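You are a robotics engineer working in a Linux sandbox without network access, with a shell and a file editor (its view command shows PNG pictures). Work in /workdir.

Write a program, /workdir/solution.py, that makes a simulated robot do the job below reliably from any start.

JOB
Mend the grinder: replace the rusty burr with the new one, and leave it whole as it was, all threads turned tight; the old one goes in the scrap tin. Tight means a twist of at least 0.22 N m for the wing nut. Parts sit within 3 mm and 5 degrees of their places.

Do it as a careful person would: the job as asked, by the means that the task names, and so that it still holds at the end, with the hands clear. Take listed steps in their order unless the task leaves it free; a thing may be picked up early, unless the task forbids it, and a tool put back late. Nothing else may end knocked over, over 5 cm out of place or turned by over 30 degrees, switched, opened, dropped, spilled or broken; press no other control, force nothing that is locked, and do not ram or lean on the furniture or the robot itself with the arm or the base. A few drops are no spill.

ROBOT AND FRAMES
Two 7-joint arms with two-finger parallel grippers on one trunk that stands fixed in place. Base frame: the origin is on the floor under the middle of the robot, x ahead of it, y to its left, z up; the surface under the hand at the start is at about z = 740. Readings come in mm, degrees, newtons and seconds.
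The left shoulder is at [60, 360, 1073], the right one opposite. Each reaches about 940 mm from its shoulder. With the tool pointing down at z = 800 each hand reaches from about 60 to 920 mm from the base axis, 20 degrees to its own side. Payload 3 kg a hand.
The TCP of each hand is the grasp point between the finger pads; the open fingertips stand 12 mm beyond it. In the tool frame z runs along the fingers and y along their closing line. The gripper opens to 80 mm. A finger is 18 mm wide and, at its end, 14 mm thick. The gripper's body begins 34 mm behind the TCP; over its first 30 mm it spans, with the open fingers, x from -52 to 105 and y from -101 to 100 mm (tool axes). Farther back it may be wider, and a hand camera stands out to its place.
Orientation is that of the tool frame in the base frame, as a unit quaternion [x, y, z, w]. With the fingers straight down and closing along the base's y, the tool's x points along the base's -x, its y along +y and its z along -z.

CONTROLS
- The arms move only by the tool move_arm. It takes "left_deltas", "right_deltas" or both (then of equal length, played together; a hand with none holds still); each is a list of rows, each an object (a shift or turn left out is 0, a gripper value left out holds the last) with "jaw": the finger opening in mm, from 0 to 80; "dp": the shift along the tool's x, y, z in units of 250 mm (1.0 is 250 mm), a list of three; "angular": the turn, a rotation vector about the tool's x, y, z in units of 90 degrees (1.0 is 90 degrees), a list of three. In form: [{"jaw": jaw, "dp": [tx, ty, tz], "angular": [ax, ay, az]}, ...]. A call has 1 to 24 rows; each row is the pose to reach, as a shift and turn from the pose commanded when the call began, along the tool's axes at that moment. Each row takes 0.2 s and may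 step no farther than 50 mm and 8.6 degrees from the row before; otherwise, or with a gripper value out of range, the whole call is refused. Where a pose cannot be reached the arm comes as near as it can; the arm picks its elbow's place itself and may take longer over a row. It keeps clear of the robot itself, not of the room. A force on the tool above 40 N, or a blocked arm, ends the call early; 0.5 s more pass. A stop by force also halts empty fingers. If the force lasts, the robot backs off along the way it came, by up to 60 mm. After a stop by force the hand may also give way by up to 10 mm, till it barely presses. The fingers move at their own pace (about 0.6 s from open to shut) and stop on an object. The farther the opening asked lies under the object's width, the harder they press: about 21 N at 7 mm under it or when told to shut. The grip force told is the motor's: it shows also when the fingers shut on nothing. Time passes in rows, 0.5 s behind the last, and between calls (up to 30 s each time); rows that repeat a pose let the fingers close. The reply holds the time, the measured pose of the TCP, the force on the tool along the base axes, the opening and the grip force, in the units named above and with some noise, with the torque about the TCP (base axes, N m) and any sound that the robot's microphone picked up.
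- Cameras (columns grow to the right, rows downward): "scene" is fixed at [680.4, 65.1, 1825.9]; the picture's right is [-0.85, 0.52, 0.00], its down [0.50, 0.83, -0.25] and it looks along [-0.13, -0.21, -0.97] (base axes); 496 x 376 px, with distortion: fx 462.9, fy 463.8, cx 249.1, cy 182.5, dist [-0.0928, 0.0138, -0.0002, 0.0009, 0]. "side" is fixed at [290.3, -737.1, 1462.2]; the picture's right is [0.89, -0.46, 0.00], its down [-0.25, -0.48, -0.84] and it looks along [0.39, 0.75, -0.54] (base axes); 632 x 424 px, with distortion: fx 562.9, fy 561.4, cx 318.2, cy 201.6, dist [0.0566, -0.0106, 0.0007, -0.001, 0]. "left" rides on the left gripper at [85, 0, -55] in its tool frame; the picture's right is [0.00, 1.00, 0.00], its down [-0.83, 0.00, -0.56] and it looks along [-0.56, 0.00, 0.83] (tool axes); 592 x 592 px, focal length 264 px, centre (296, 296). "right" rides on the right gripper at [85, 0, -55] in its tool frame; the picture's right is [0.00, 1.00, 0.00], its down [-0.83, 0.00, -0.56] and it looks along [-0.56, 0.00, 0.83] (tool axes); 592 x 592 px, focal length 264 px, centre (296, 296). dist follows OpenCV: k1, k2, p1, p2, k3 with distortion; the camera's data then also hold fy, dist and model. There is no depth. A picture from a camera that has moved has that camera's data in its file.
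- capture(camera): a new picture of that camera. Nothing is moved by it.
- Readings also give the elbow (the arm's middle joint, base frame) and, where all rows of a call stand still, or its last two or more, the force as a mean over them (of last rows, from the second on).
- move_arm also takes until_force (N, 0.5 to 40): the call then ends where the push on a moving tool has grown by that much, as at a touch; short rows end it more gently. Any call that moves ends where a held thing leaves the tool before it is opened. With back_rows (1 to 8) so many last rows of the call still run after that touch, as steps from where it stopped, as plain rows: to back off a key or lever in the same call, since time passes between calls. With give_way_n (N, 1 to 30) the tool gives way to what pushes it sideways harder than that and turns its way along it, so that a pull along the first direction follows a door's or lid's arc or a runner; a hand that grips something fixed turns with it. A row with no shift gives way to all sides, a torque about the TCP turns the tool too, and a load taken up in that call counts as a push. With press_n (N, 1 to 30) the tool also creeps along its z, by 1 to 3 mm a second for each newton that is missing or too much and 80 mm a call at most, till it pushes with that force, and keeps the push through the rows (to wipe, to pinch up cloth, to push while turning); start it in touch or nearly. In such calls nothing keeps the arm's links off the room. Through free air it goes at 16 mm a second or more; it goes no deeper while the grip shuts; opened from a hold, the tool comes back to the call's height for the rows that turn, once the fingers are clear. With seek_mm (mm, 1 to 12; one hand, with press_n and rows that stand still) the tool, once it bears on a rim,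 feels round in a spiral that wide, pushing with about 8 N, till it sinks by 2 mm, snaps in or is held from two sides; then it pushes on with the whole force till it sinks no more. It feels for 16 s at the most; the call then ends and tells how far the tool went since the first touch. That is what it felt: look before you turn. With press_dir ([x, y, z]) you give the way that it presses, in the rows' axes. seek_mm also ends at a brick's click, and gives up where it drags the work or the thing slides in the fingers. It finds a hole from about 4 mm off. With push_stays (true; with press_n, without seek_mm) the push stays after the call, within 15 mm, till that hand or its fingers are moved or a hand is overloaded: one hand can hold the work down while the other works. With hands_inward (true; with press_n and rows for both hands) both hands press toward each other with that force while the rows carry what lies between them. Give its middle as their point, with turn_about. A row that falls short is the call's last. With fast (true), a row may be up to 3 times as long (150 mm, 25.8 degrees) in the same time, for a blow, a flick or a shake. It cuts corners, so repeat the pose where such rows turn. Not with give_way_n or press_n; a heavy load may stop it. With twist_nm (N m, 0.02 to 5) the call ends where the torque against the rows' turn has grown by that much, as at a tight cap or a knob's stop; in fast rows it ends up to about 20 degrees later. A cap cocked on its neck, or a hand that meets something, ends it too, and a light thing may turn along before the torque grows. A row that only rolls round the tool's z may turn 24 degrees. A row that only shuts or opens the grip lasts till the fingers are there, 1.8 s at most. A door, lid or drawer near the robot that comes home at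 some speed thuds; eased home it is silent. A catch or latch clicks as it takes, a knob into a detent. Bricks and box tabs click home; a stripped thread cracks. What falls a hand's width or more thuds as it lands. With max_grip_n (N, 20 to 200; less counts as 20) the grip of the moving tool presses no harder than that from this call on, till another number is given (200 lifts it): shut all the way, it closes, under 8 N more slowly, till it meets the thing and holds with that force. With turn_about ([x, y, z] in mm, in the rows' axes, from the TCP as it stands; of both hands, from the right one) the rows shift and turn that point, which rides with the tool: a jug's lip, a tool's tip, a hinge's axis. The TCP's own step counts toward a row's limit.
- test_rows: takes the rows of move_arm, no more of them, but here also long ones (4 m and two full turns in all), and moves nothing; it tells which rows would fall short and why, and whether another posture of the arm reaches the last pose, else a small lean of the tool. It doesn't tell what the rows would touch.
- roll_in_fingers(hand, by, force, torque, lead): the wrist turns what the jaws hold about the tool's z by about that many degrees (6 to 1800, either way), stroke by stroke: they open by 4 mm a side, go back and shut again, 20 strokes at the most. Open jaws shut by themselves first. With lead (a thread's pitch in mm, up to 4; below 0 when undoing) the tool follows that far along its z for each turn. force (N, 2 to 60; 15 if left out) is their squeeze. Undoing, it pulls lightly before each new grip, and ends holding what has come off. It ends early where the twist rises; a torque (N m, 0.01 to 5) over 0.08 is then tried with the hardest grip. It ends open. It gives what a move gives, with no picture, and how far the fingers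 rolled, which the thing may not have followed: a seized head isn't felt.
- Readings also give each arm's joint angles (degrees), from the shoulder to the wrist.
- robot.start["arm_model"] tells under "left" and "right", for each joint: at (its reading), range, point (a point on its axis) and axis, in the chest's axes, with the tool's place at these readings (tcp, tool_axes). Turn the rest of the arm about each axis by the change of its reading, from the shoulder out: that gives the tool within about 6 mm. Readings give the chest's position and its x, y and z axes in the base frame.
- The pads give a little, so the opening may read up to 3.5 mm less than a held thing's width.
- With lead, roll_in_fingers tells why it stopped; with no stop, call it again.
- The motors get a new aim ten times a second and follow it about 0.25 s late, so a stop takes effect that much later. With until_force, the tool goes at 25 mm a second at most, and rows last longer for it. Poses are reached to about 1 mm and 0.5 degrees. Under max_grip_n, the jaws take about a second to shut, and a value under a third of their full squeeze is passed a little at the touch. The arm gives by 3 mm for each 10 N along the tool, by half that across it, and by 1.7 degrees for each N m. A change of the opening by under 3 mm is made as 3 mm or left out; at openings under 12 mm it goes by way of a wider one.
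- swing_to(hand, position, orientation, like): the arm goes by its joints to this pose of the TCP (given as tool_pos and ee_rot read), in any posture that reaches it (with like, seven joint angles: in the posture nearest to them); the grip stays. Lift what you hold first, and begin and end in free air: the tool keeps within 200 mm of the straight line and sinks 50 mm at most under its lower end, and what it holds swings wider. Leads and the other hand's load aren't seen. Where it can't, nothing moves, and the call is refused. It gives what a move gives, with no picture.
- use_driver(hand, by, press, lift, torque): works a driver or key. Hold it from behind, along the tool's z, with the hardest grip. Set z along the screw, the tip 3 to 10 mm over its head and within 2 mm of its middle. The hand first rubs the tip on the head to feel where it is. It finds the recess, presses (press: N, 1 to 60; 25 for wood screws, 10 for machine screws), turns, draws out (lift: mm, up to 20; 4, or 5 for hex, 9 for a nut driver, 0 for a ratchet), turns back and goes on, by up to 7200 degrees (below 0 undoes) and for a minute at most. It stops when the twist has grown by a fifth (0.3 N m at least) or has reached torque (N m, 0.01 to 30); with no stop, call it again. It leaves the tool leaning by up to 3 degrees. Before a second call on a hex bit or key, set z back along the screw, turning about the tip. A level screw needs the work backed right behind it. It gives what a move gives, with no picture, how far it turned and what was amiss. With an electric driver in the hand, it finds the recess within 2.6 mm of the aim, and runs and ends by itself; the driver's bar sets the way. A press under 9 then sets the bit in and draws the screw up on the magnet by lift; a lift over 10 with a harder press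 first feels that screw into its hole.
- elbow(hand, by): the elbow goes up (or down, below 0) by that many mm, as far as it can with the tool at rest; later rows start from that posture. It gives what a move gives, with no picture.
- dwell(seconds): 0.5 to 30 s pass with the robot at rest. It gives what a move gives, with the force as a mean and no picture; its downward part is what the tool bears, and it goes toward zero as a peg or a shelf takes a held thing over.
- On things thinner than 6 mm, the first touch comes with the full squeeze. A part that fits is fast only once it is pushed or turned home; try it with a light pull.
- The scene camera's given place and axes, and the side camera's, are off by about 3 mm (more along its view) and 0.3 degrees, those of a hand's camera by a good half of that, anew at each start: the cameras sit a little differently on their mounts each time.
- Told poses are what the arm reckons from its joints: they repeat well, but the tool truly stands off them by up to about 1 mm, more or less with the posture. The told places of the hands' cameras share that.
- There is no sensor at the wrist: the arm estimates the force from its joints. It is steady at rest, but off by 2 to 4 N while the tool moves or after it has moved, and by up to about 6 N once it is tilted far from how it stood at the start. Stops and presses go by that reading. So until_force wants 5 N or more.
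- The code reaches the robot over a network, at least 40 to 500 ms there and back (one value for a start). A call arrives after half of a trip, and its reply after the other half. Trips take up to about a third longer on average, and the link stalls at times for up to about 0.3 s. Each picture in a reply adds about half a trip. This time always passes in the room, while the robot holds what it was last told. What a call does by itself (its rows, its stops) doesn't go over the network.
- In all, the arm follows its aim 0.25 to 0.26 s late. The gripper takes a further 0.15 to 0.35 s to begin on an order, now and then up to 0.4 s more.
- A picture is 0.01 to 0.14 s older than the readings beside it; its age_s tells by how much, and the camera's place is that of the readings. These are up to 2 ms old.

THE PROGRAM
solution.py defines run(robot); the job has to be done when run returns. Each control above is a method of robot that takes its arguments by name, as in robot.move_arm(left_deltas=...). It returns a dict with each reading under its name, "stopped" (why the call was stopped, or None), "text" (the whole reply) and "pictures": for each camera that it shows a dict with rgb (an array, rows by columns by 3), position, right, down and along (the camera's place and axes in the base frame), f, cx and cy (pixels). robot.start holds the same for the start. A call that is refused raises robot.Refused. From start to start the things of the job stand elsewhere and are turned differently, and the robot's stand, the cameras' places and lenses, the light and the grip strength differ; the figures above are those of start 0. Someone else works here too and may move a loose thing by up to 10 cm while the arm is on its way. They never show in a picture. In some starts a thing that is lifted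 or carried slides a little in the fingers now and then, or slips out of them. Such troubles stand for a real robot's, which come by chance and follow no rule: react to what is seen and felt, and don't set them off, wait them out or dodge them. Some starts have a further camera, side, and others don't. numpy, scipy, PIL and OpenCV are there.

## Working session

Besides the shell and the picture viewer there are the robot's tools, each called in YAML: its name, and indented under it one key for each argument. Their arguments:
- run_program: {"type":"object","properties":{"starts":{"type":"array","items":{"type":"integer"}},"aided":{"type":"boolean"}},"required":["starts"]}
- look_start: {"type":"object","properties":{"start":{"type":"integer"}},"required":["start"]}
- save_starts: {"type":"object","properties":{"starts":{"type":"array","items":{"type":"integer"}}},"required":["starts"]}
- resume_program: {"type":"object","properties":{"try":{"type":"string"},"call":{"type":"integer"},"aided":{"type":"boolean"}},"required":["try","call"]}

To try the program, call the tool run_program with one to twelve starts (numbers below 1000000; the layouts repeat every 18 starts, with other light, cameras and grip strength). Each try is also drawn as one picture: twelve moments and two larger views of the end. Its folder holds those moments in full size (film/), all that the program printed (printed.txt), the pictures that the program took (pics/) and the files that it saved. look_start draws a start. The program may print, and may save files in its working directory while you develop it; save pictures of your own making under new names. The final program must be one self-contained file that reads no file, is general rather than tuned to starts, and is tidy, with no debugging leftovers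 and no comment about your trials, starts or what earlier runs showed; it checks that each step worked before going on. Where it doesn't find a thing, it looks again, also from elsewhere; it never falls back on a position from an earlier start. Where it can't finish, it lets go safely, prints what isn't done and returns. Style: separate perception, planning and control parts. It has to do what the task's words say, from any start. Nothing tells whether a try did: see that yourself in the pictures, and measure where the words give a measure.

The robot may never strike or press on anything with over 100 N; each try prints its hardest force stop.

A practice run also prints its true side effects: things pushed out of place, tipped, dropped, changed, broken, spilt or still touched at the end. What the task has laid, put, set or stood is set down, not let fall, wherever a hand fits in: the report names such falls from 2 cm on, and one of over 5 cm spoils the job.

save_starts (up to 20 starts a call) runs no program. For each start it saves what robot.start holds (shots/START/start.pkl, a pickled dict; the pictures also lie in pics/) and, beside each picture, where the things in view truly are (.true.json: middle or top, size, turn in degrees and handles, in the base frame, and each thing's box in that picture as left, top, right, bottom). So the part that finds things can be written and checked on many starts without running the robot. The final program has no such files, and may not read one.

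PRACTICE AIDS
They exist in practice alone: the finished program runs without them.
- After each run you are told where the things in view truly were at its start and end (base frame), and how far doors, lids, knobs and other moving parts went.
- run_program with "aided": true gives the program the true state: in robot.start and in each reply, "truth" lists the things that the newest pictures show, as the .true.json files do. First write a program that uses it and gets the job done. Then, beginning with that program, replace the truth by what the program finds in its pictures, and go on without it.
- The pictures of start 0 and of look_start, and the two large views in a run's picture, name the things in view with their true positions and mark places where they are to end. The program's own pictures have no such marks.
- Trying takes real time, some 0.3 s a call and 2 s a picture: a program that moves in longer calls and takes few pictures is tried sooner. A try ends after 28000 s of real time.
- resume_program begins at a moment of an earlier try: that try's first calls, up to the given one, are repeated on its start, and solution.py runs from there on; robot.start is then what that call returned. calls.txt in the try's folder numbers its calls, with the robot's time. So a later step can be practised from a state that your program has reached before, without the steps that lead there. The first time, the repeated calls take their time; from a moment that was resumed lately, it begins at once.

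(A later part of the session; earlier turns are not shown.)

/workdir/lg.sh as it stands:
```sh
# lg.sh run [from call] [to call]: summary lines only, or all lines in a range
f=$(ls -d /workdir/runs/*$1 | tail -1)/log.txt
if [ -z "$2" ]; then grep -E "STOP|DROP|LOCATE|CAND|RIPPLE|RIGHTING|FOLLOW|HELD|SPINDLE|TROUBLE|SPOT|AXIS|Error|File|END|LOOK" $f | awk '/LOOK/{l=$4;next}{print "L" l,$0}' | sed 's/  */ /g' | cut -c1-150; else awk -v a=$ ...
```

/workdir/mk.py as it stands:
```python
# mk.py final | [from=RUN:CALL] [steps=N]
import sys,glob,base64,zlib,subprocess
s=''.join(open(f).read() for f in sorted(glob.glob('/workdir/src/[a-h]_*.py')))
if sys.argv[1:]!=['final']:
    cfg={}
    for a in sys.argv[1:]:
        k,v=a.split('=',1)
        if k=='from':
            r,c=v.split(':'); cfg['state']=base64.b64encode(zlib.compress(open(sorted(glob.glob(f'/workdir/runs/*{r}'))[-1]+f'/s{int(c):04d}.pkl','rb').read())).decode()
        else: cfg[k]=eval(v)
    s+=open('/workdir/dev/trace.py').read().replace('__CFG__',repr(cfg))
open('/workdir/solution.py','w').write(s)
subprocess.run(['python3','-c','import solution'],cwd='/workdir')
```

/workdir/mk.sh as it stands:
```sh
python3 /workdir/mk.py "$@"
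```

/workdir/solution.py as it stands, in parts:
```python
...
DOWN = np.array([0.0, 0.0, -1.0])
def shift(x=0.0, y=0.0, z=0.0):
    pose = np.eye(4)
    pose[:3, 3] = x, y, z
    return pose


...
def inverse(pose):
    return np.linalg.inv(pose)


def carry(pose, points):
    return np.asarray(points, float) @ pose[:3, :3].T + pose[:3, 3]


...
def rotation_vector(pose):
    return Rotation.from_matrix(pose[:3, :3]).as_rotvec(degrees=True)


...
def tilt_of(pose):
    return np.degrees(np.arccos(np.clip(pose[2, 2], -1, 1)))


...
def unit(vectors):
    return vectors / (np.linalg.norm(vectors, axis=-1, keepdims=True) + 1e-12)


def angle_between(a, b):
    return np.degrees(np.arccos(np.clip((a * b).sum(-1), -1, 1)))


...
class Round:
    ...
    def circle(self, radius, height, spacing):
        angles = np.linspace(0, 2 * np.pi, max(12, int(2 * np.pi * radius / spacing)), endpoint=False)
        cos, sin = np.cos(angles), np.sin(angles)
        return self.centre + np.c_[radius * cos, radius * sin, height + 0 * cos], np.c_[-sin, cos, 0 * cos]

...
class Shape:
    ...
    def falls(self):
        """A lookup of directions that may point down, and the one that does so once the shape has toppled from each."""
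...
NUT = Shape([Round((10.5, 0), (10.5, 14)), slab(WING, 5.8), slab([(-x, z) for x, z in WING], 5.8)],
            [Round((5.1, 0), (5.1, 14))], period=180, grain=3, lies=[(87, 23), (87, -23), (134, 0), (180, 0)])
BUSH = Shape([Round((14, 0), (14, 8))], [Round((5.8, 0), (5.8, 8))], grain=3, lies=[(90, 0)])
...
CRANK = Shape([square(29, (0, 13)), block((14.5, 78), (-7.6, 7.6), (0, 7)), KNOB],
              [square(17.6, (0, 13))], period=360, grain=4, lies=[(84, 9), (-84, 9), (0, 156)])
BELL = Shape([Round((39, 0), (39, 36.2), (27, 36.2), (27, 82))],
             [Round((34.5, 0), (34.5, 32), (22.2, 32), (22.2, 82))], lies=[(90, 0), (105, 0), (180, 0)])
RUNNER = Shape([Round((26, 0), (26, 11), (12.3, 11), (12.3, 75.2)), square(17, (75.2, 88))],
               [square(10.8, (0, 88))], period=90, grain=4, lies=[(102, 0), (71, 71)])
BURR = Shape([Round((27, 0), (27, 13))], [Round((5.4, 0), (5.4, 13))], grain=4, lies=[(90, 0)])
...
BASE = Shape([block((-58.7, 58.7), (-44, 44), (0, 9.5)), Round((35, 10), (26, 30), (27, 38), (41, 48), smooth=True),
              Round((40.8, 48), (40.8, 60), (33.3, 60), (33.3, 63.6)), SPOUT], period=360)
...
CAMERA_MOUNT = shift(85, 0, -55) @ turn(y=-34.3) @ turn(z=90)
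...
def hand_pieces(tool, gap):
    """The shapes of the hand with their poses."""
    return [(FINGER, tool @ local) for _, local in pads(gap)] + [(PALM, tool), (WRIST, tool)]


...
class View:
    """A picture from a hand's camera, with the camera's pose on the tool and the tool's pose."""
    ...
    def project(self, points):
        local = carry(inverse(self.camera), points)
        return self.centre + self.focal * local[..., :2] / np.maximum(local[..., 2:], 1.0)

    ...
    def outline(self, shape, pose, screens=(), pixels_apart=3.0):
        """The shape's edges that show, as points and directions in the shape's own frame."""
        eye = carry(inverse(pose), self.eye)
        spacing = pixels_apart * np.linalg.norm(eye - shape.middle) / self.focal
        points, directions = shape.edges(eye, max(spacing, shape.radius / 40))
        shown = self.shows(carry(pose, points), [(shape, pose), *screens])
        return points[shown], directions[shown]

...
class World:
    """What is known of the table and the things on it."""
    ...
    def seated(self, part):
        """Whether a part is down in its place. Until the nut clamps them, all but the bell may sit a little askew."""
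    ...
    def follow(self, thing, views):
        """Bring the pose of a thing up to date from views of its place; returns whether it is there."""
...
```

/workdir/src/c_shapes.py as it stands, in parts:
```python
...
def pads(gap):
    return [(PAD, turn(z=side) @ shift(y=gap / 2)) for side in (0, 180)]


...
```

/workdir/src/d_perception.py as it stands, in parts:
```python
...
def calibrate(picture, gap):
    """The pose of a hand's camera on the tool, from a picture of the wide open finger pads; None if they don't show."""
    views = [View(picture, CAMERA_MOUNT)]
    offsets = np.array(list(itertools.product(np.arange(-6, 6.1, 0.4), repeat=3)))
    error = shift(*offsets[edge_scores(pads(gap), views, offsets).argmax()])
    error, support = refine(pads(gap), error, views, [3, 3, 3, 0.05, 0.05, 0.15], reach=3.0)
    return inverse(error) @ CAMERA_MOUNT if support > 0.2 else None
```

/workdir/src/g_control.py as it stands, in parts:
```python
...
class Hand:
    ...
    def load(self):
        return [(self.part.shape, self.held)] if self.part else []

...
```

View /workdir/runs/036_start98/film.png

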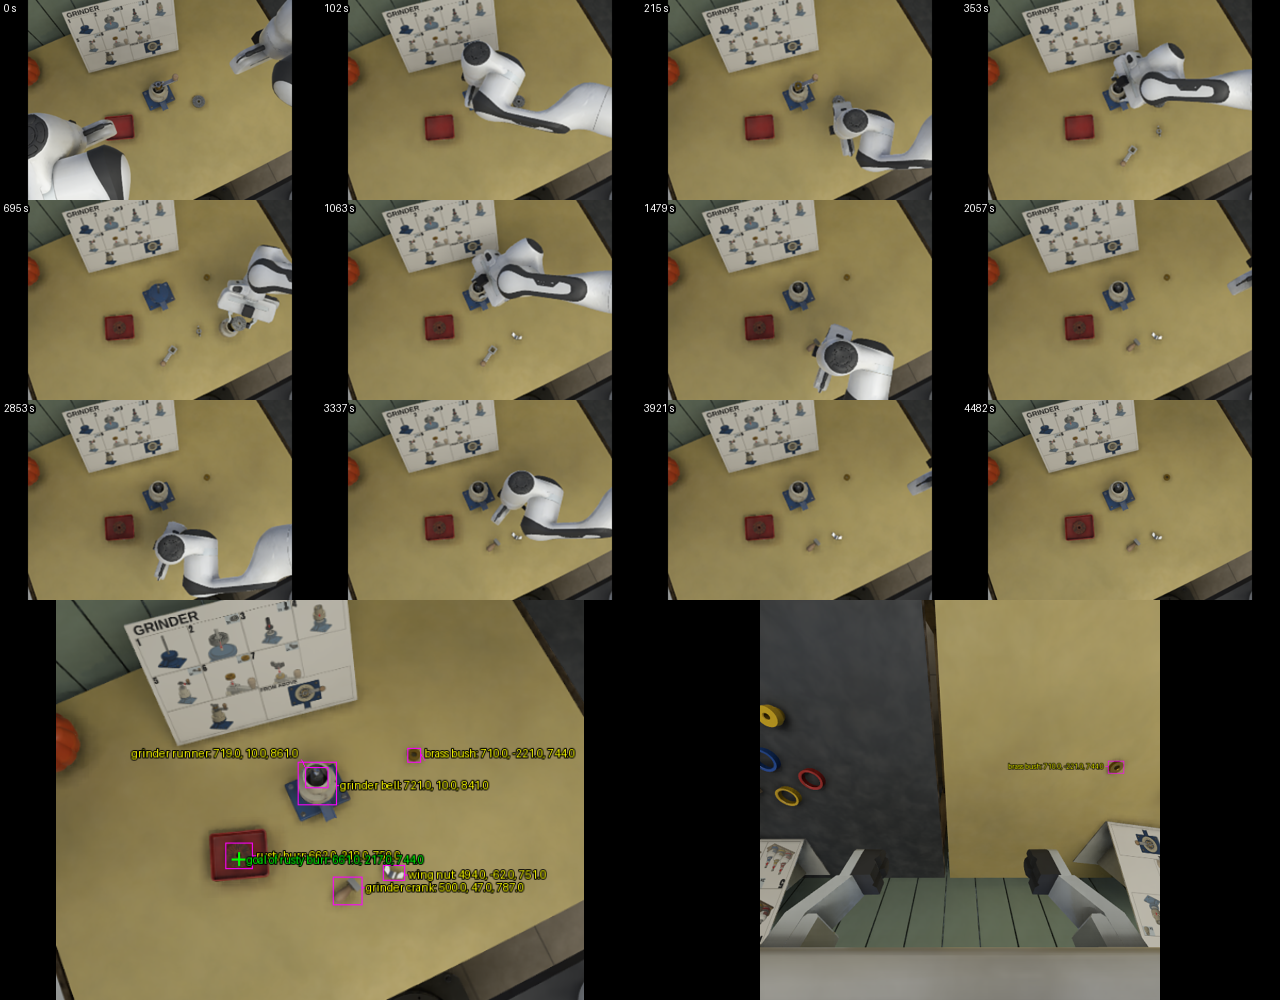

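View /workdir/runs/036_start100/film.png

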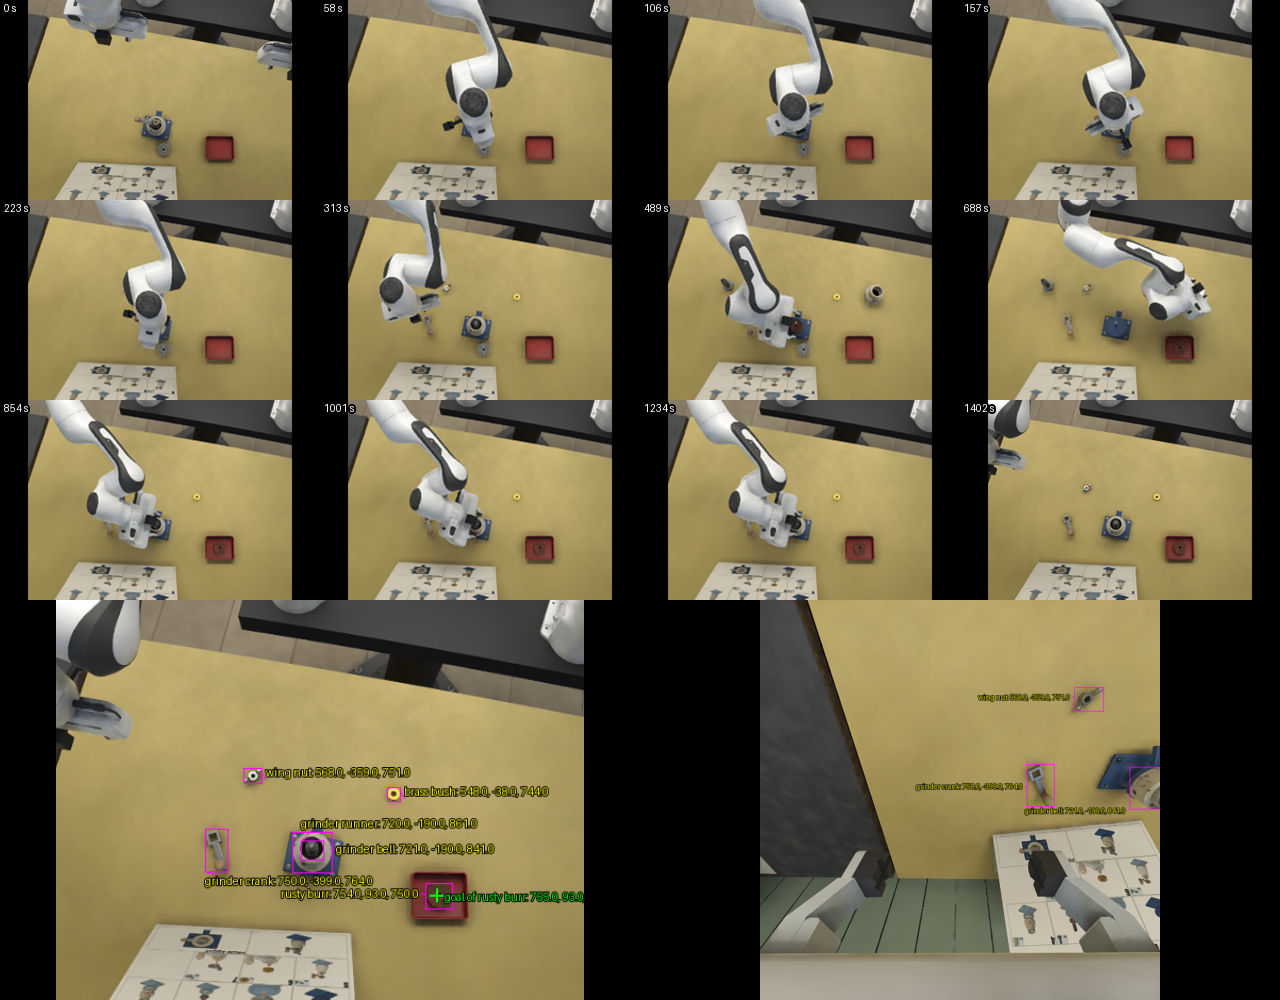

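```bash
cd /workdir; ls runs/036_start100/pics | grep png | tail -32 | tr '\n' ' '; echo; ls runs/036_start98/pics | grep png | wc -l; cat runs/036_start100/pics/$(ls runs/036_start100/pics | grep json | tail -1)
```

```text
480_right.png 487_right.png 489_right.png 502_right.png 504_right.png 508_right.png 515_right.png 517_right.png 530_right.png 532_right.png 536_right.png 545_right.png 547_right.png 561_right.png 563_right.png 567_right.png 576_right.png 578_right.png 592_right.png 594_right.png 598_right.png 607_right.png 609_right.png 624_right.png 626_right.png 630_right.png 639_right.png 642_right.png 654_right.png 656_right.png 661_right.png 668_right.png 
337
{"position": [720.4, -291.4, 881.2], "right": [-1.0, 0.0005, 0.0084], "down": [0.0083, 0.1871, 0.9823], "along": [-0.0011, 0.9823, -0.1871], "f": 263.6, "cx": 296.0, "cy": 296.0, "age_s": 0.027}
```

```bash
cd /workdir && python3 - <<'E'
import json,cv2,numpy as np,glob
def tiles(run,c,n,half,after=0,distinct=15):
    out=[]
    for f in sorted(glob.glob(f'/workdir/runs/{run}/pics/*_right.json'),key=lambda f:int(f.split('/')[-1].split('_')[0])):
        k=int(f.split('/')[-1].split('_')[0])
        if k<after: continue
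        p=json.load(open(f)); d=np.array(c)-p['position']; z=d@np.array(p['along'])
        if z<50: continue
        u=p['cx']+p['f']*(d@np.array(p['right']))/z; v=p['cy']+p['f']*(d@np.array(p['down']))/z
        if 60<u<530 and 60<v<440 and all(np.linalg.norm(np.array(p['position'])-o[5])>distinct for o in out): out.append((np.linalg.norm(d),f,u,v,z,np.array(p['position']),k))
    out.sort(key=lambda o:o[0]); T=[]
    for r,f,u,v,z,_,k in out[:n]:
        im=cv2.imread(f.replace('.json','.png')); s=int(264*half/z)
        T.append(cv2.resize(cv2.getRectSubPix(im,(2*s,2*s),(u,v)),(300,300),interpolation=cv2.INTER_CUBIC)[::-1,::-1]); print(k,round(r))
    return T
a=tiles('036_start98',(500,47,787),4,70,after=560)
b=[cv2.resize(cv2.imread(f'/workdir/runs/036_start100/pics/{k}_right.png'),(300,300),interpolation=cv2.INTER_AREA) for k in (654,656,661,668)]
cv2.imwrite('v/a.png',np.vstack([np.hstack(a),np.hstack(b)]))
E
```

```text
810 139
614 142
1038 154
1027 156
```

View /workdir/v/a.png

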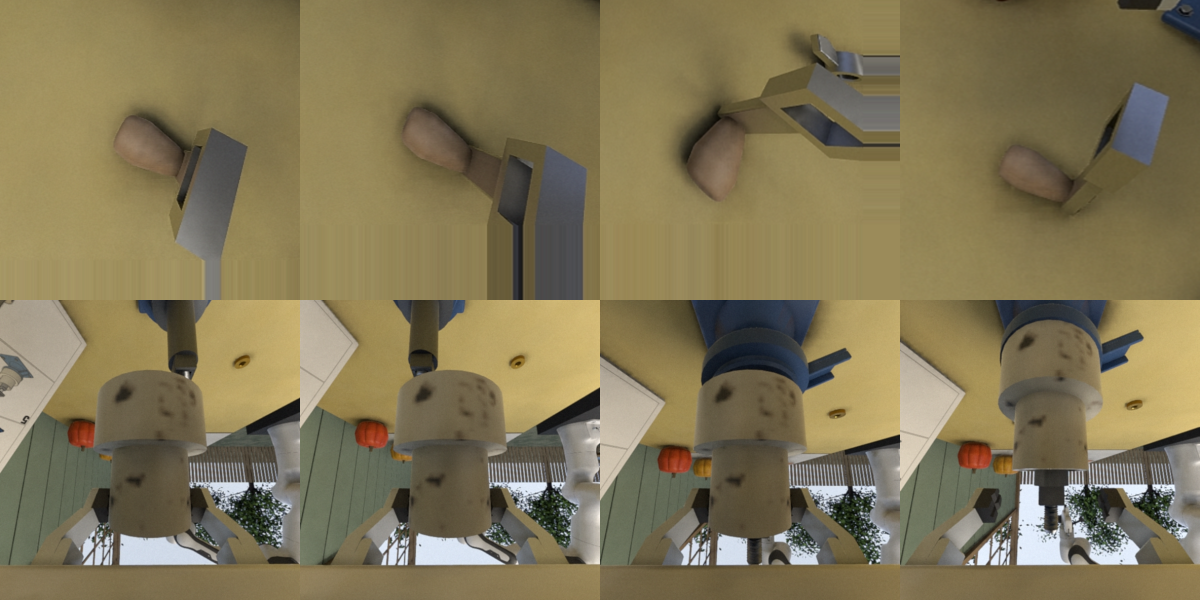

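```bash
cd /workdir && sh mk.sh && grep -n "^_CFG" solution.py | cut -c1-100; python3 - <<'E'
import numpy as np
np.set_printoptions(suppress=True,precision=2)
from solution import *
for name,s in dict(NUT=NUT,BUSH=BUSH,CRANK=CRANK,BELL=BELL,RUNNER=RUNNER,BURR=BURR).items():
    ends=s.falls[1]; cl=[]
    for e in ends:
        for c in cl:
            if angle_between(c[0],e)<5: c[1]+=1; break
        else: cl.append([e,1])
    known=[-r[2,:3] for r in s.rests]
    print(name,'known',[k.round(2).tolist() for k in known])
    seen=set()
    for e,n in sorted(cl,key=lambda c:-c[1]):
        key=round(np.degrees(np.arccos(-e[2]))/4) if s.period==0 else None
        if key is not None and key in seen: continue
        seen.add(key)
        rv=unit(np.cross(e,DOWN))*angle_between(e,DOWN)
        print('   ',e,n,'tilt %.0f'%angle_between(e,DOWN),'rv',rv.round(0),'nearest known %.0f'%min(angle_between(k,e) for k in known))
E
```

```text
1872:_CFG = {}
NUT known [[-0.0, -0.0, -1.0], [0.26, -0.97, -0.0], [-0.26, -0.97, -0.0], [-0.0, -0.72, 0.69], [-0.0, -0.0, 1.0]]
    [ 0.  0. -1.] 1206 tilt 0 rv [-0.  0.  0.] nearest known 0
    [-0.3  1.   0. ] 462 tilt 90 rv [-87. -23.  -0.] nearest known 90
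    [-0.3 -1.  -0. ] 459 tilt 90 rv [ 87. -23.   0.] nearest known 0
    [ 0.3  1.  -0. ] 459 tilt 90 rv [-87.  23.   0.] nearest known 90
    [ 0.3 -1.   0. ] 457 tilt 90 rv [87. 23.  0.] nearest known 0
    [-0.  -0.7  0.7] 340 tilt 134 rv [134.  -0.   0.] nearest known 0
    [-0.   0.7  0.7] 337 tilt 134 rv [-134.   -0.   -0.] nearest known 46
    [ 0. -0.  1.] 243 tilt 180 rv [  0. 180.   0.] nearest known 0
    [0.  0.5 0.8] 7 tilt 148 rv [-148.    0.    0.] nearest known 32
    [ 0.  -0.2  1. ] 6 tilt 170 rv [170.   0.   0.] nearest known 10
    [ 0.  -0.6  0.8] 6 tilt 145 rv [145.   0.   0.] nearest known 11
    [0.  0.2 1. ] 5 tilt 166 rv [-166.    0.    0.] nearest known 14
    [-0.  -0.5  0.9] 5 tilt 152 rv [152.  -0.   0.] nearest known 18
    [-0.   0.6  0.8] 4 tilt 140 rv [-140.   -0.   -0.] nearest known 40
    [ 0.  -0.3  1. ] 2 tilt 164 rv [164.   0.   0.] nearest known 16
    [0.  0.3 0.9] 2 tilt 160 rv [-160.    1.    0.] nearest known 20
BUSH known [[-0.0, -0.0, -1.0], [-0.0, -1.0, -0.0]]
    [-0. -0.  1.] 1441 tilt 180 rv [  43. -175.    0.] nearest known 90
    [ 0. -0. -1.] 1439 tilt 0 rv [0. 0. 0.] nearest known 0
    [-0.3  1.   0. ] 95 tilt 90 rv [-87. -23.  -0.] nearest known 90
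    [ 0.7 -0.7 -0. ] 94 tilt 90 rv [64. 64.  0.] nearest known 45
CRANK known [[-0.0, -0.0, -1.0], [0.11, -0.99, -0.1], [0.11, 0.99, -0.1], [0.41, -0.0, 0.91]]
    [ 0.1  1.  -0.1] 1287 tilt 85 rv [-84.   9.   0.] nearest known 0
    [ 0.1 -1.  -0.1] 1275 tilt 82 rv [82.  9.  0.] nearest known 2
    [-0. -0. -1.] 592 tilt 0 rv [ 0. -0.  0.] nearest known 0
    [-0.4 -0.   0.9] 368 tilt 156 rv [   0. -156.    0.] nearest known 48
    [ 1.   0.  -0.1] 82 tilt 87 rv [-0. 87.  0.] nearest known 69
    [-0.4 -0.3  0.9] 73 tilt 153 rv [  93. -122.    0.] nearest known 48
    [-0.3  0.3  0.9] 72 tilt 151 rv [-107. -107.   -0.] nearest known 48
    [ 0. -1.  0.] 43 tilt 91 rv [91.  3.  0.] nearest known 8
    [ 0.1  1.  -0. ] 24 tilt 89 rv [-89.   5.   0.] nearest known 6
    [-0.   1.   0.1] 20 tilt 98 rv [-98.  -1.  -0.] nearest known 15
    [-0.  -1.   0.2] 17 tilt 100 rv [100.  -2.   0.] nearest known 17
    [-0.1 -0.9  0.4] 17 tilt 111 rv [111. -11.   0.] nearest known 29
    [-0.1  1.   0.3] 14 tilt 108 rv [-107.   -7.   -0.] nearest known 25
    [-0.1 -0.9  0.5] 11 tilt 120 rv [118. -19.   0.] nearest known 38
    [-0.1  0.8  0.5] 11 tilt 121 rv [-119.  -20.   -0.] nearest known 39
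    [-0.1  0.9  0.4] 7 tilt 116 rv [-115.  -15.   -0.] nearest known 34
    [ 0.1 -0.9 -0.5] 6 tilt 62 rv [62.  7.  0.] nearest known 23
    [ 0.1 -0.9 -0.3] 6 tilt 70 rv [70.  8.  0.] nearest known 14
    [ 0.  -0.3 -1. ] 5 tilt 16 rv [16.  2.  0.] nearest known 16
    [ 0.   0.2 -1. ] 5 tilt 10 rv [-10.   1.   0.] nearest known 10
    [-0.3 -0.5  0.8] 5 tilt 144 rv [124. -72.   0.] nearest known 52
    [ 0.1  0.9 -0.4] 4 tilt 65 rv [-64.   7.   0.] nearest known 20
    [ 0.1  0.8 -0.5] 4 tilt 58 rv [-57.   6.   0.] nearest known 27
    [ 0.   0.4 -0.9] 3 tilt 23 rv [-23.   3.   0.] nearest known 23
    [ 0.1 -0.6 -0.8] 3 tilt 36 rv [36.  4.  0.] nearest known 36
    [ 0.1  0.5 -0.8] 3 tilt 33 rv [-32.   4.   0.] nearest known 33
    [ 0.  -0.2 -1. ] 3 tilt 9 rv [9. 1. 0.] nearest known 9
    [ 0.1  0.7 -0.7] 3 tilt 46 rv [-46.   5.   0.] nearest known 39
    [ 0.1  1.  -0.2] 3 tilt 78 rv [-77.   8.   0.] nearest known 7
    [-0.4  0.1  0.9] 3 tilt 156 rv [ -50. -148.   -0.] nearest known 48
    [-0.4  0.2  0.9] 3 tilt 155 rv [ -79. -133.   -0.] nearest known 48
    [-0.2  0.6  0.7] 3 tilt 137 rv [-127.  -49.   -0.] nearest known 56
    [ 0.   0.3 -1. ] 2 tilt 17 rv [-16.   2.   0.] nearest known 17
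    [ 0.1 -0.5 -0.9] 2 tilt 29 rv [29.  3.  0.] nearest known 29
    [ 0.1 -0.7 -0.7] 2 tilt 47 rv [46.  5.  0.] nearest known 38
    [-0.4 -0.2  0.9] 2 tilt 155 rv [  62. -142.    0.] nearest known 48
    [-0.3  0.5  0.8] 2 tilt 142 rv [-126.  -67.   -0.] nearest known 53
    [-0.2  0.8  0.6] 2 tilt 128 rv [-124.  -30.   -0.] nearest known 47
    [-0.3 -0.6  0.7] 2 tilt 137 rv [127. -51.   0.] nearest known 55
    [-0.2 -0.8  0.6] 2 tilt 128 rv [124. -30.   0.] nearest known 47
    [-0.3 -0.4  0.9] 2 tilt 150 rv [ 111. -101.    0.] nearest known 49
    [ 0.1  0.6 -0.8] 1 tilt 39 rv [-39.   4.   0.] nearest known 39
    [ 0.1  0.9 -0.3] 1 tilt 72 rv [-71.   8.   0.] nearest known 13
    [ 0.1 -0.8 -0.6] 1 tilt 55 rv [54.  6.  0.] nearest known 30
    [ 0.  -0.4 -0.9] 1 tilt 22 rv [22.  3.  0.] nearest known 22
    [ 0.9 -0.4  0. ] 1 tilt 91 rv [40. 82.  0.] nearest known 58
    [-0.1 -1.   0.3] 1 tilt 105 rv [105.  -6.   0.] nearest known 22
    [-0.3  0.5  0.8] 1 tilt 146 rv [-121.  -83.   -0.] nearest known 51
BELL known [[-0.0, -0.0, -1.0], [-0.0, -1.0, -0.0], [-0.0, -0.97, 0.26], [-0.0, -0.0, 1.0]]
    [ 0. -0. -1.] 610 tilt 0 rv [0. 0. 0.] nearest known 0
    [-0.  0.  1.] 290 tilt 180 rv [-166.  -69.   -0.] nearest known 0
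    [-0.8 -0.5  0.2] 115 tilt 104 rv [ 52. -90.   0.] nearest known 58
RUNNER known [[-0.0, -0.0, -1.0], [-0.0, -0.98, 0.21], [0.7, -0.7, 0.18]]
    [ 0.  0. -1.] 554 tilt 0 rv [-0.  0.  0.] nearest known 0
    [ 1.  -0.2  0.2] 207 tilt 102 rv [ 16. 100.   0.] nearest known 35
    [0.2 1.  0.2] 199 tilt 102 rv [-100.   16.    0.] nearest known 102
    [-1.  -0.2  0.2] 196 tilt 102 rv [  16. -101.    0.] nearest known 79
    [-1.   0.2  0.2] 194 tilt 102 rv [ -16. -100.   -0.] nearest known 96
    [ 0.2 -1.   0.2] 193 tilt 102 rv [100.  16.   0.] nearest known 9
    [-0.2  1.   0.2] 193 tilt 102 rv [-100.  -16.   -0.] nearest known 102
    [-0.2 -1.   0.2] 193 tilt 102 rv [101. -16.   0.] nearest known 9
    [1.  0.2 0.2] 190 tilt 102 rv [-16. 100.   0.] nearest known 53
    [-0.4 -0.9  0.2] 144 tilt 100 rv [ 90. -46.   0.] nearest known 27
    [-0.4  0.9  0.2] 143 tilt 100 rv [-90. -46.  -0.] nearest known 100
    [-0.9 -0.4  0.2] 142 tilt 101 rv [ 46. -90.   0.] nearest known 62
    [ 0.9 -0.4  0.2] 141 tilt 100 rv [46. 90.  0.] nearest known 18
    [-0.9  0.4  0.2] 141 tilt 100 rv [-46. -90.  -0.] nearest known 100
    [ 0.4 -0.9  0.2] 141 tilt 100 rv [90. 46.  0.] nearest known 18
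    [ 0.7 -0.7  0.2] 141 tilt 100 rv [71. 71.  0.] nearest known 0
    [-0.7  0.7  0.2] 140 tilt 100 rv [-71. -71.  -0.] nearest known 100
    [0.7 0.7 0.2] 140 tilt 100 rv [-71.  71.   0.] nearest known 88
    [0.9 0.4 0.2] 140 tilt 101 rv [-46.  90.   0.] nearest known 71
    [0.4 0.9 0.2] 139 tilt 100 rv [-90.  46.   0.] nearest known 100
    [-0.7 -0.7  0.2] 139 tilt 100 rv [ 71. -71.   0.] nearest known 44
    [-0.   1.   0.2] 39 tilt 102 rv [-102.   -4.   -0.] nearest known 102
    [ 0.  -1.   0.2] 37 tilt 102 rv [102.   3.   0.] nearest known 2
    [1.  0.  0.2] 29 tilt 102 rv [ -5. 102.   0.] nearest known 47
    [-1.   0.1  0.2] 29 tilt 102 rv [  -7. -102.   -0.] nearest known 91
    [-0. -0.  1.] 24 tilt 180 rv [180.  -0.   0.] nearest known 78
    [-1.  -0.1  0.2] 7 tilt 102 rv [   6. -102.    0.] nearest known 84
    [-0.9  0.3  0.2] 3 tilt 101 rv [-28. -97.  -0.] nearest known 101
    [0.9 0.3 0.2] 3 tilt 101 rv [-31.  97.   0.] nearest known 61
    [0.8 0.5 0.2] 2 tilt 100 rv [-55.  84.   0.] nearest known 77
    [-0.8  0.6  0.2] 2 tilt 101 rv [-58. -82.  -0.] nearest known 101
    [ 0.6 -0.8  0.2] 2 tilt 100 rv [81. 59.  0.] nearest known 9
    [ 1.  -0.1  0.2] 2 tilt 102 rv [  7. 102.   0.] nearest known 41
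    [-0.3  0.9  0.2] 1 tilt 101 rv [-95. -35.  -0.] nearest known 101
    [ 0.3 -0.9  0.2] 1 tilt 101 rv [98. 27.  0.] nearest known 15
    [-0.3 -0.9  0.2] 1 tilt 101 rv [ 98. -28.   0.] nearest known 16
    [-0.8 -0.6  0.2] 1 tilt 100 rv [ 63. -78.   0.] nearest known 50
    [-0.9 -0.3  0.2] 1 tilt 101 rv [ 36. -94.   0.] nearest known 68
    [-0.9  0.4  0.2] 1 tilt 101 rv [-37. -94.  -0.] nearest known 101
    [0.6 0.8 0.2] 1 tilt 101 rv [-82.  58.   0.] nearest known 97
    [ 0.9 -0.3  0.2] 1 tilt 101 rv [35. 95.  0.] nearest known 24
    [0.1 1.  0.2] 1 tilt 102 rv [-102.    6.    0.] nearest known 102
    [-0.1 -1.   0.2] 1 tilt 102 rv [102.  -7.   0.] nearest known 4
    [-0.6 -0.8  0.2] 1 tilt 100 rv [ 83. -56.   0.] nearest known 33
BURR known [[-0.0, -0.0, -1.0], [-0.0, -1.0, -0.0]]
    [-0.  0. -1.] 1527 tilt 0 rv [-0. -0. -0.] nearest known 0
    [-0. -0.  1.] 1527 tilt 180 rv [  30. -177.    0.] nearest known 90
    [-0.8  0.6  0. ] 46 tilt 90 rv [-51. -74.  -0.] nearest known 90
    [-1.   0.3 -0. ] 46 tilt 90 rv [-26. -86.  -0.] nearest known 90
```

run_program:
  starts: [100,102]
  aided: true

```text
start 100: the program ran to its end; ended at 680 s after 178 calls; force stops 0; side effects: none; picture: runs/037_start100/film.png
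truly, at the start (base frame, mm): burr middle [806.0, -142.0, 746.0], turned -36.0 degrees; grinder runner middle [720.0, -190.0, 861.0], turned -90.0 degrees; grinder bell middle [720.0, -190.0, 841.0], turned -90.0 degrees; grinder crank middle [720.0, -223.0, 916.0], turned -90.0 degrees; brass bush middle [720.0, -190.0, 909.0], turned -90.0 degrees; wing nut middle [720.0, -190.0, 924.0], turned -90.0 degrees; scrap tin top [755.0, 93.0, 744.0], turned -80.0 degrees
truly, at the end (base frame, mm): burr middle [806.0, -142.0, 746.0], turned -36.0 degrees; grinder runner middle [720.0, -189.0, 861.0], turned -90.0 degrees; grinder bell middle [720.0, -190.0, 841.0], turned -90.0 degrees; grinder crank middle [719.0, -381.0, 787.0], turned 5.0 degrees; brass bush middle [549.0, -40.0, 744.0], turned -105.0 degrees; wing nut middle [569.0, -357.0, 751.0], turned 135.0 degrees; scrap tin top [755.0, 93.0, 744.0], turned -80.0 degrees; folded teal t-shirt middle [572.0, 705.0, 771.0], turned -89.0 degrees; folded teal t-shirt middle [575.0, 709.0, 750.0], turned -91.0 degrees
take off the crank: the crank slipped
Stopped: dev stop. Not done: take off the crank; take off the bell; take off the runner; put the rusty burr in the tin; fit the new burr; fit the runner; fit the bell; fit the crank; fit the bush; screw the wing nut tight; check the work.

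start 102: the program ran to its end; ended at 1302 s after 551 calls; force stops 0; side effects: none; picture: runs/037_start102/film.png
truly, at the start (base frame, mm): burr middle [607.0, -71.0, 746.0], turned 165.0 degrees; grinder runner middle [670.0, -190.0, 861.0], turned -90.0 degrees; grinder bell middle [670.0, -190.0, 841.0], turned -90.0 degrees; grinder crank middle [670.0, -223.0, 916.0], turned -90.0 degrees; brass bush middle [670.0, -190.0, 909.0], turned -90.0 degrees; wing nut middle [670.0, -190.0, 924.0], turned -90.0 degrees; scrap tin top [775.0, 82.0, 744.0], turned -65.0 degrees
truly, at the end (base frame, mm): burr middle [670.0, -189.0, 811.0], turned 98.0 degrees; grinder runner middle [670.0, -189.0, 861.0], turned -90.0 degrees; grinder bell middle [670.0, -191.0, 841.0], turned -79.0 degrees; grinder crank middle [670.0, -222.0, 916.0], turned -91.0 degrees; brass bush middle [671.0, -190.0, 909.0], turned -86.0 degrees; wing nut middle [670.0, -190.0, 924.0], turned 13.0 degrees; rusty burr middle [775.0, 82.0, 750.0], turned 25.0 degrees; scrap tin top [775.0, 82.0, 744.0], turned -65.0 degrees; folded teal t-shirt middle [522.0, 705.0, 771.0], turned -89.0 degrees; folded teal t-shirt middle [525.0, 709.0, 750.0], turned -91.0 degrees
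put the rusty burr in the tin: the hand was held up on its way
put the rusty burr in the tin: there is no room for the hand with the rusty burr as it is held
Done: the new burr is fitted, the nut is tight and the rusty burr is in the tin.
```

```bash
cd /workdir && sh lg.sh 037_start100 | grep -v CAND | head -30; echo; sh lg.sh 037_start102 | grep -n -E "TROUBLE|rusty" | head -20
```

```text
L3 c7 14s SPOT grinder [0.45, 0.45, 0.45] [ 719.1 -188.6 740.8] y-90.8 t0.1 
L3 c7 14s FOLLOW crank True 0.52 [ 719.4 -188.9 893.8] y-90.5 t0.0 err [-0.9 1.3 2.3] tyaw -90 ttilt 1
L3 c7 14s AXIS [ 719.3 -188.6 741.2] y-90.5 t0.0 err [-0.7 1.4 1.1] tyaw -90 ttilt 0
L3 c7 14s SPOT scrap tin [0.37, 0.37, 0.37] [755.4 93.9 741.6] y99.4 t0.0 
L3 c7 14s SPOT new burr [0.21, 0.18, 0.26] [ 802.5 -141.6 741.2] y-0.0 t0.0 err [-3.5 0.4 1.7] tyaw -36 ttilt 0
L6 c14 45s FOLLOW crank True 0.61 [ 720.2 -190.7 891.9] y-90.1 t0.0 err [ 0.2 -0.5 0.4] tyaw -90 ttilt 1
L6 c14 45s AXIS [ 720.1 -190.6 739.6] y-90.1 t0.0 err [ 0.1 -0.6 -0.5] tyaw -90 ttilt 0
L6 c14 45s FOLLOW wing nut True 0.59 [ 720.3 -190.7 912.3] y-89.7 t0.0 err [ 0.3 -0.7 -0.8] tyaw -90 ttilt 0
L7 c17 60s FOLLOW wing nut True 0.68 [ 720.8 -190.6 912.5] y-90.6 t0.0 err [ 0.8 -0.6 -0.6] tyaw -90 ttilt 0
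L8 c71 204s HELD wing nut [0.48, 0.6] [-1.4 -0.1 2.5] [-0.2 -2.7 0.2] err [ 1.9 -1.3 -1.6] tyaw 135 ttilt 2
L9 c76 215s FOLLOW wing nut True 0.59 [ 569.2 -359.4 739.4] y-45.4 t0.0 err [ 0.2 -2.4 -0.7] tyaw 135 ttilt 0
L10 c79 222s FOLLOW bush True 0.61 [ 720. -190.3 904.8] y-90.1 t2.8 err [-0. -0.5 -1.2] tyaw -90 ttilt 5
L11 c91 248s HELD bush [0.53, 0.58] [-0.7 0. 1.7] [ 0. -3. -0.1] err [ 1.8 -0.6 -2.2] tyaw -105 ttilt 2
L12 c97 260s FOLLOW bush True 0.6 [550.3 -39.8 737.5] y75.3 t0.0 err [ 1.3 0.2 -2.5] tyaw -105 ttilt 0
L13 c101 272s FOLLOW crank True 0.68 [ 720.3 -191.2 892.2] y-90.2 t3.3 err [ 0.1 -1.2 -0.2] tyaw -90 ttilt 5
L13 c113 300s STOP lay.look_from.travel [721.7, -384.5, 958.3] stopped in row 3 (right hand): the held thing left the tool; the commanded pose is now 
L13 c113 300s TROUBLE the crank slipped
L16 c120 326s LOCATE crank 0.29 [ 695. -226.] [ 722.4 -252.1 756.7] y179.4 t87.4 err [-29.1 153.7 -31.8] tyaw 5 ttilt 87
L18 c126 350s LOCATE crank 0.24 [ 826. -202.] [ 765.1 -235.8 756.9] y89.9 t93.2 err [ 70.6 177.9 -32.4] tyaw 5 ttilt 87
L21 c132 386s LOCATE crank 0.16 [ 720. -374.] [ 713.2 -316.4 760.1] y-97.0 t81.8 err [ 14.3 29. -25.7] tyaw 5 ttilt 87
L23 c136 410s LOCATE crank 0.26 [ 691. -266.] [ 673.1 -211. 760.2] y-89.6 t81.6 err [-21.4 137.3 -24.8] tyaw 5 ttilt 87
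L26 c143 458s LOCATE crank 0.14 [ 720. -409.] [ 687.7 -384.8 821.6] y-5.9 t155.0 err [-12.1 -6.4 -1.4] tyaw 5 ttilt 87
L28 c147 483s LOCATE crank 0.17 [ 698. -393.] [ 694. -411.9 813.4] y60.1 t157.2 err [-13.5 -13.6 -8.8] tyaw 5 ttilt 87
L31 c153 518s LOCATE crank 0.27 [ 673. -245.] [ 670.4 -206.4 764.7] y-87.2 t76.4 err [-23.3 142.6 -22.5] tyaw 5 ttilt 87
L37 c165 594s LOCATE crank 0.16 [ 698. -353.] [ 710.9 -397.7 814.1] y80.0 t156.3 err [ 0.3 4. -7.1] tyaw 5 ttilt 87
L40 c173 642s LOCATE crank 0.09 [ 757. -357.] [ 773.9 -361.7 755.3] y-174.7 t81.5 err [ 24.4 -7.9 -33.9] tyaw 5 ttilt 87
L42 c177 667s LOCATE crank 0.30 [ 697. -195.] [ 674.5 -175.5 760.3] y-89.5 t82.4 err [-20. 172.8 -27.1] tyaw 5 ttilt 87
L42 c177 667s TROUBLE the crank is not to be found
L42 c178 680s END cpu 281

24:L22 c175 417s FOLLOW rusty burr True 0.78 [ 669.6 -189.2 805. ] y-89.9 t0.0 err [-0.4 0.8 0.5] tyaw -90 ttilt 0
25:L23 c194 454s HELD rusty burr [0.66, 0.66] [-0.1 -0. 0.1] [-0. 0.5 0.2] err [-0.3 0.8 0.9] tyaw -44 ttilt 0
27:L24 c202 468s FOLLOW rusty burr True 0.84 [429.9 -97.9 822.4] y154.6 t0.0 err [-1.1 0.1 0.9] tyaw -41 ttilt 0
28:L24 c207 482s TROUBLE the hand was held up on its way
29:L26 c215 498s FOLLOW rusty burr True 0.91 [430.8 -98.5 821.6] y154.6 t0.0 err [-0.2 -0.5 0.1] tyaw -41 ttilt 0
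30:L27 c217 500s FOLLOW rusty burr True 0.79 [430.4 -98.5 821.4] y154.6 t0.0 err [-0.6 -0.5 -0.1] tyaw -41 ttilt 0
31:L28 c225 519s HELD rusty burr [0.67, 0.67] [ 0.3 -0.1 2. ] [-0.1 0.1 0. ] err [-0.6 0.1 -0.3] tyaw -6 ttilt 0
33:L28 c225 519s TROUBLE there is no room for the hand with the rusty burr as it is held
34:L29 c228 528s HELD rusty burr [0.74, 0.74] [ 0.3 -0.1 2. ] [-0.1 0.1 0. ] err [-0.3 -0.2 -0.7] tyaw 25 ttilt 0
36:L30 c234 540s FOLLOW rusty burr True 0.82 [775.1 82.5 743.8] y-35.1 t0.0 err [0.1 0.5 0.3] tyaw 25 ttilt 0
```

```bash
cd /workdir && cat > off.py <<'E'
"""offline: rebuild Views from an unaided try's pics"""
import json,glob,cv2,numpy as np
from solution import *
np.set_printoptions(suppress=True,precision=2,linewidth=200)
def cam(p):
    T=np.eye(4); T[:3,0],T[:3,1],T[:3,2],T[:3,3]=p['right'],p['down'],p['along'],p['position']
    u,_,vt=np.linalg.svd(T[:3,:3]); T[:3,:3]=u@vt; return T
def load(run,k,side='right'):
    f=f'/workdir/runs/{run}/pics/{k:03d}_{side}'
    p=json.load(open(f+'.json')); p['rgb']=cv2.imread(f+'.png')[...,::-1].copy(); return p
def numbers(run,side='right'): return sorted(int(f.split('/')[-1].split('_')[0]) for f in glob.glob(f'/workdir/runs/{run}/pics/*_{side}.json'))
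def draw(v,pieces,scale=2):
    im=cv2.resize(v.image[...,::-1],None,fx=scale,fy=scale,interpolation=cv2.INTER_CUBIC)
    for (s,p),c in zip(pieces,[(0,0,255),(0,255,0),(255,0,0),(0,255,255)]*5):
        for x,y in (v.project(carry(p,v.outline(s,p)[0]))+.5)*scale-.5: cv2.circle(im,(int(round(x)),int(round(y))),1,c,-1)
    return im
E
python3 - <<'E'
from off import *
import pickle
d=pickle.load(open('runs/037_start100/v010.pkl','rb'))
told=inverse(d['tool'])@cam(d['pic']); print('told mount',told[:3,3],rotation_vector(inverse(CAMERA_MOUNT)@told),'calib',d['mount'][:3,3],'axis',d['axis'][:3,3])
S=pickle.load(open(sorted(glob.glob('runs/037_start100/s*.pkl'))[-1],'rb'))
print([m[:3,3] for m in S['hands'][0][0]])
for k in (668,639,607,576,545):
    p=load('036_start100',k); tool=cam(p)@inverse(told)
    v=View(p,d['mount'],tool,hand_pieces(tool,75)[:3])
    w=World(); w.axis=S['axis']; w.table=S['table']
    for t in w.things: t.pose=S['poses'][t.name][0]
    for t in (w.crank,w.bush,w.nut,w.old_burr): t.pose=None
    w.new_burr.pose=w.axis@shift(z=64)
    w.bell.pose=w.axis@shift(z=60)
    ok=w.follow(w.bell,[v]); print(k,ok,(w.bell.pose-w.axis@shift(z=60))[:3,3],tilt_of(w.bell.pose),w.seated(w.bell))
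    if k==668: cv2.imwrite('v/a.png',draw(v,[(BELL,w.bell.pose),(BASE,w.base.pose),(RUNNER,w.runner.pose)])[:1000,200:1000])
E
```

```text
told mount [ 85.72  -0.17 -54.92] [0.04 0.03 0.06] calib [ 83.79   0.15 -53.36] axis [ 720.12 -190.64  739.65]
[array([ 83.83,   0.2 , -53.36]), array([ 83.79,   0.15, -53.34]), array([ 83.7 ,   0.08, -53.3 ]), array([ 83.91,   0.19, -53.46]), array([ 83.76,   0.11, -53.4 ])]
668 True [-0.99  0.39 -3.7 ] 0.0 False
639 True [-0.4   0.67 -3.73] 0.0 False
607 True [-0.69 -0.21 -3.62] 0.0 False
576 True [-1.11 -0.04 -3.7 ] 0.0 False
545 True [-1.04  0.39 -3.64] 0.0 False
```

View /workdir/v/a.png

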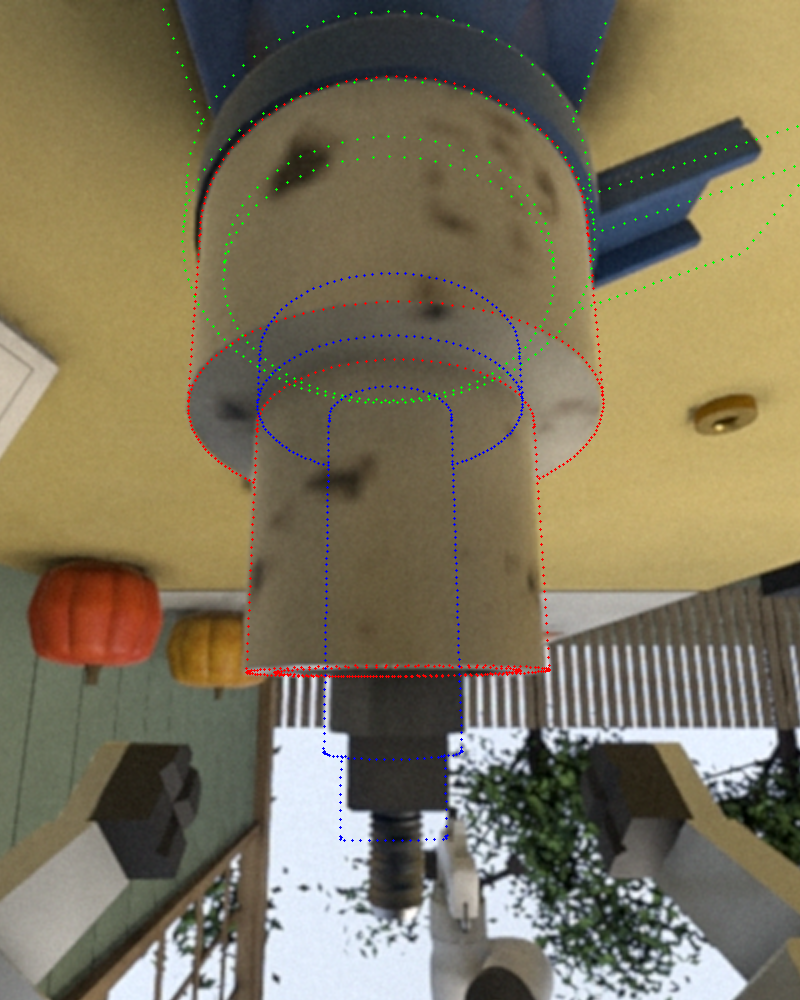

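```bash
cd /workdir && python3 - <<'E'
from off import *
import pickle
T=[]
for run,n in (('037_start100',1),('037_start100',5),('037_start102',1)):
    d=pickle.load(open(f'runs/{run}/v{n:03d}.pkl','rb')); p=d['pic']; p['rgb']=cv2.imdecode(p['png'],1)
    m=calibrate(p,d['gap']); v=View(p,m); print(run,n,d['gap'],m[:3,3],(inverse(d['tool'])@cam(p))[:3,3])
    im=draw(v,pads(d['gap']),6)
    row=[]
    for s,q in pads(d['gap']):
        u=v.project(carry(q,s.middle))*6
        row.append(cv2.getRectSubPix(im,(420,400),tuple(map(float,u))))
    T.append(np.vstack(row))
cv2.imwrite('v/b.png',np.hstack(T))
E
```

```text
037_start100 1 80.0 [ 83.83   0.2  -53.36] [ 84.62  -1.07 -54.66]
037_start100 5 80.0 [ 83.91   0.19 -53.46] [ 84.95  -0.84 -55.08]
037_start102 1 80.1 [ 84.78  -0.16 -54.32] [ 85.7   0.2 -55. ]
```

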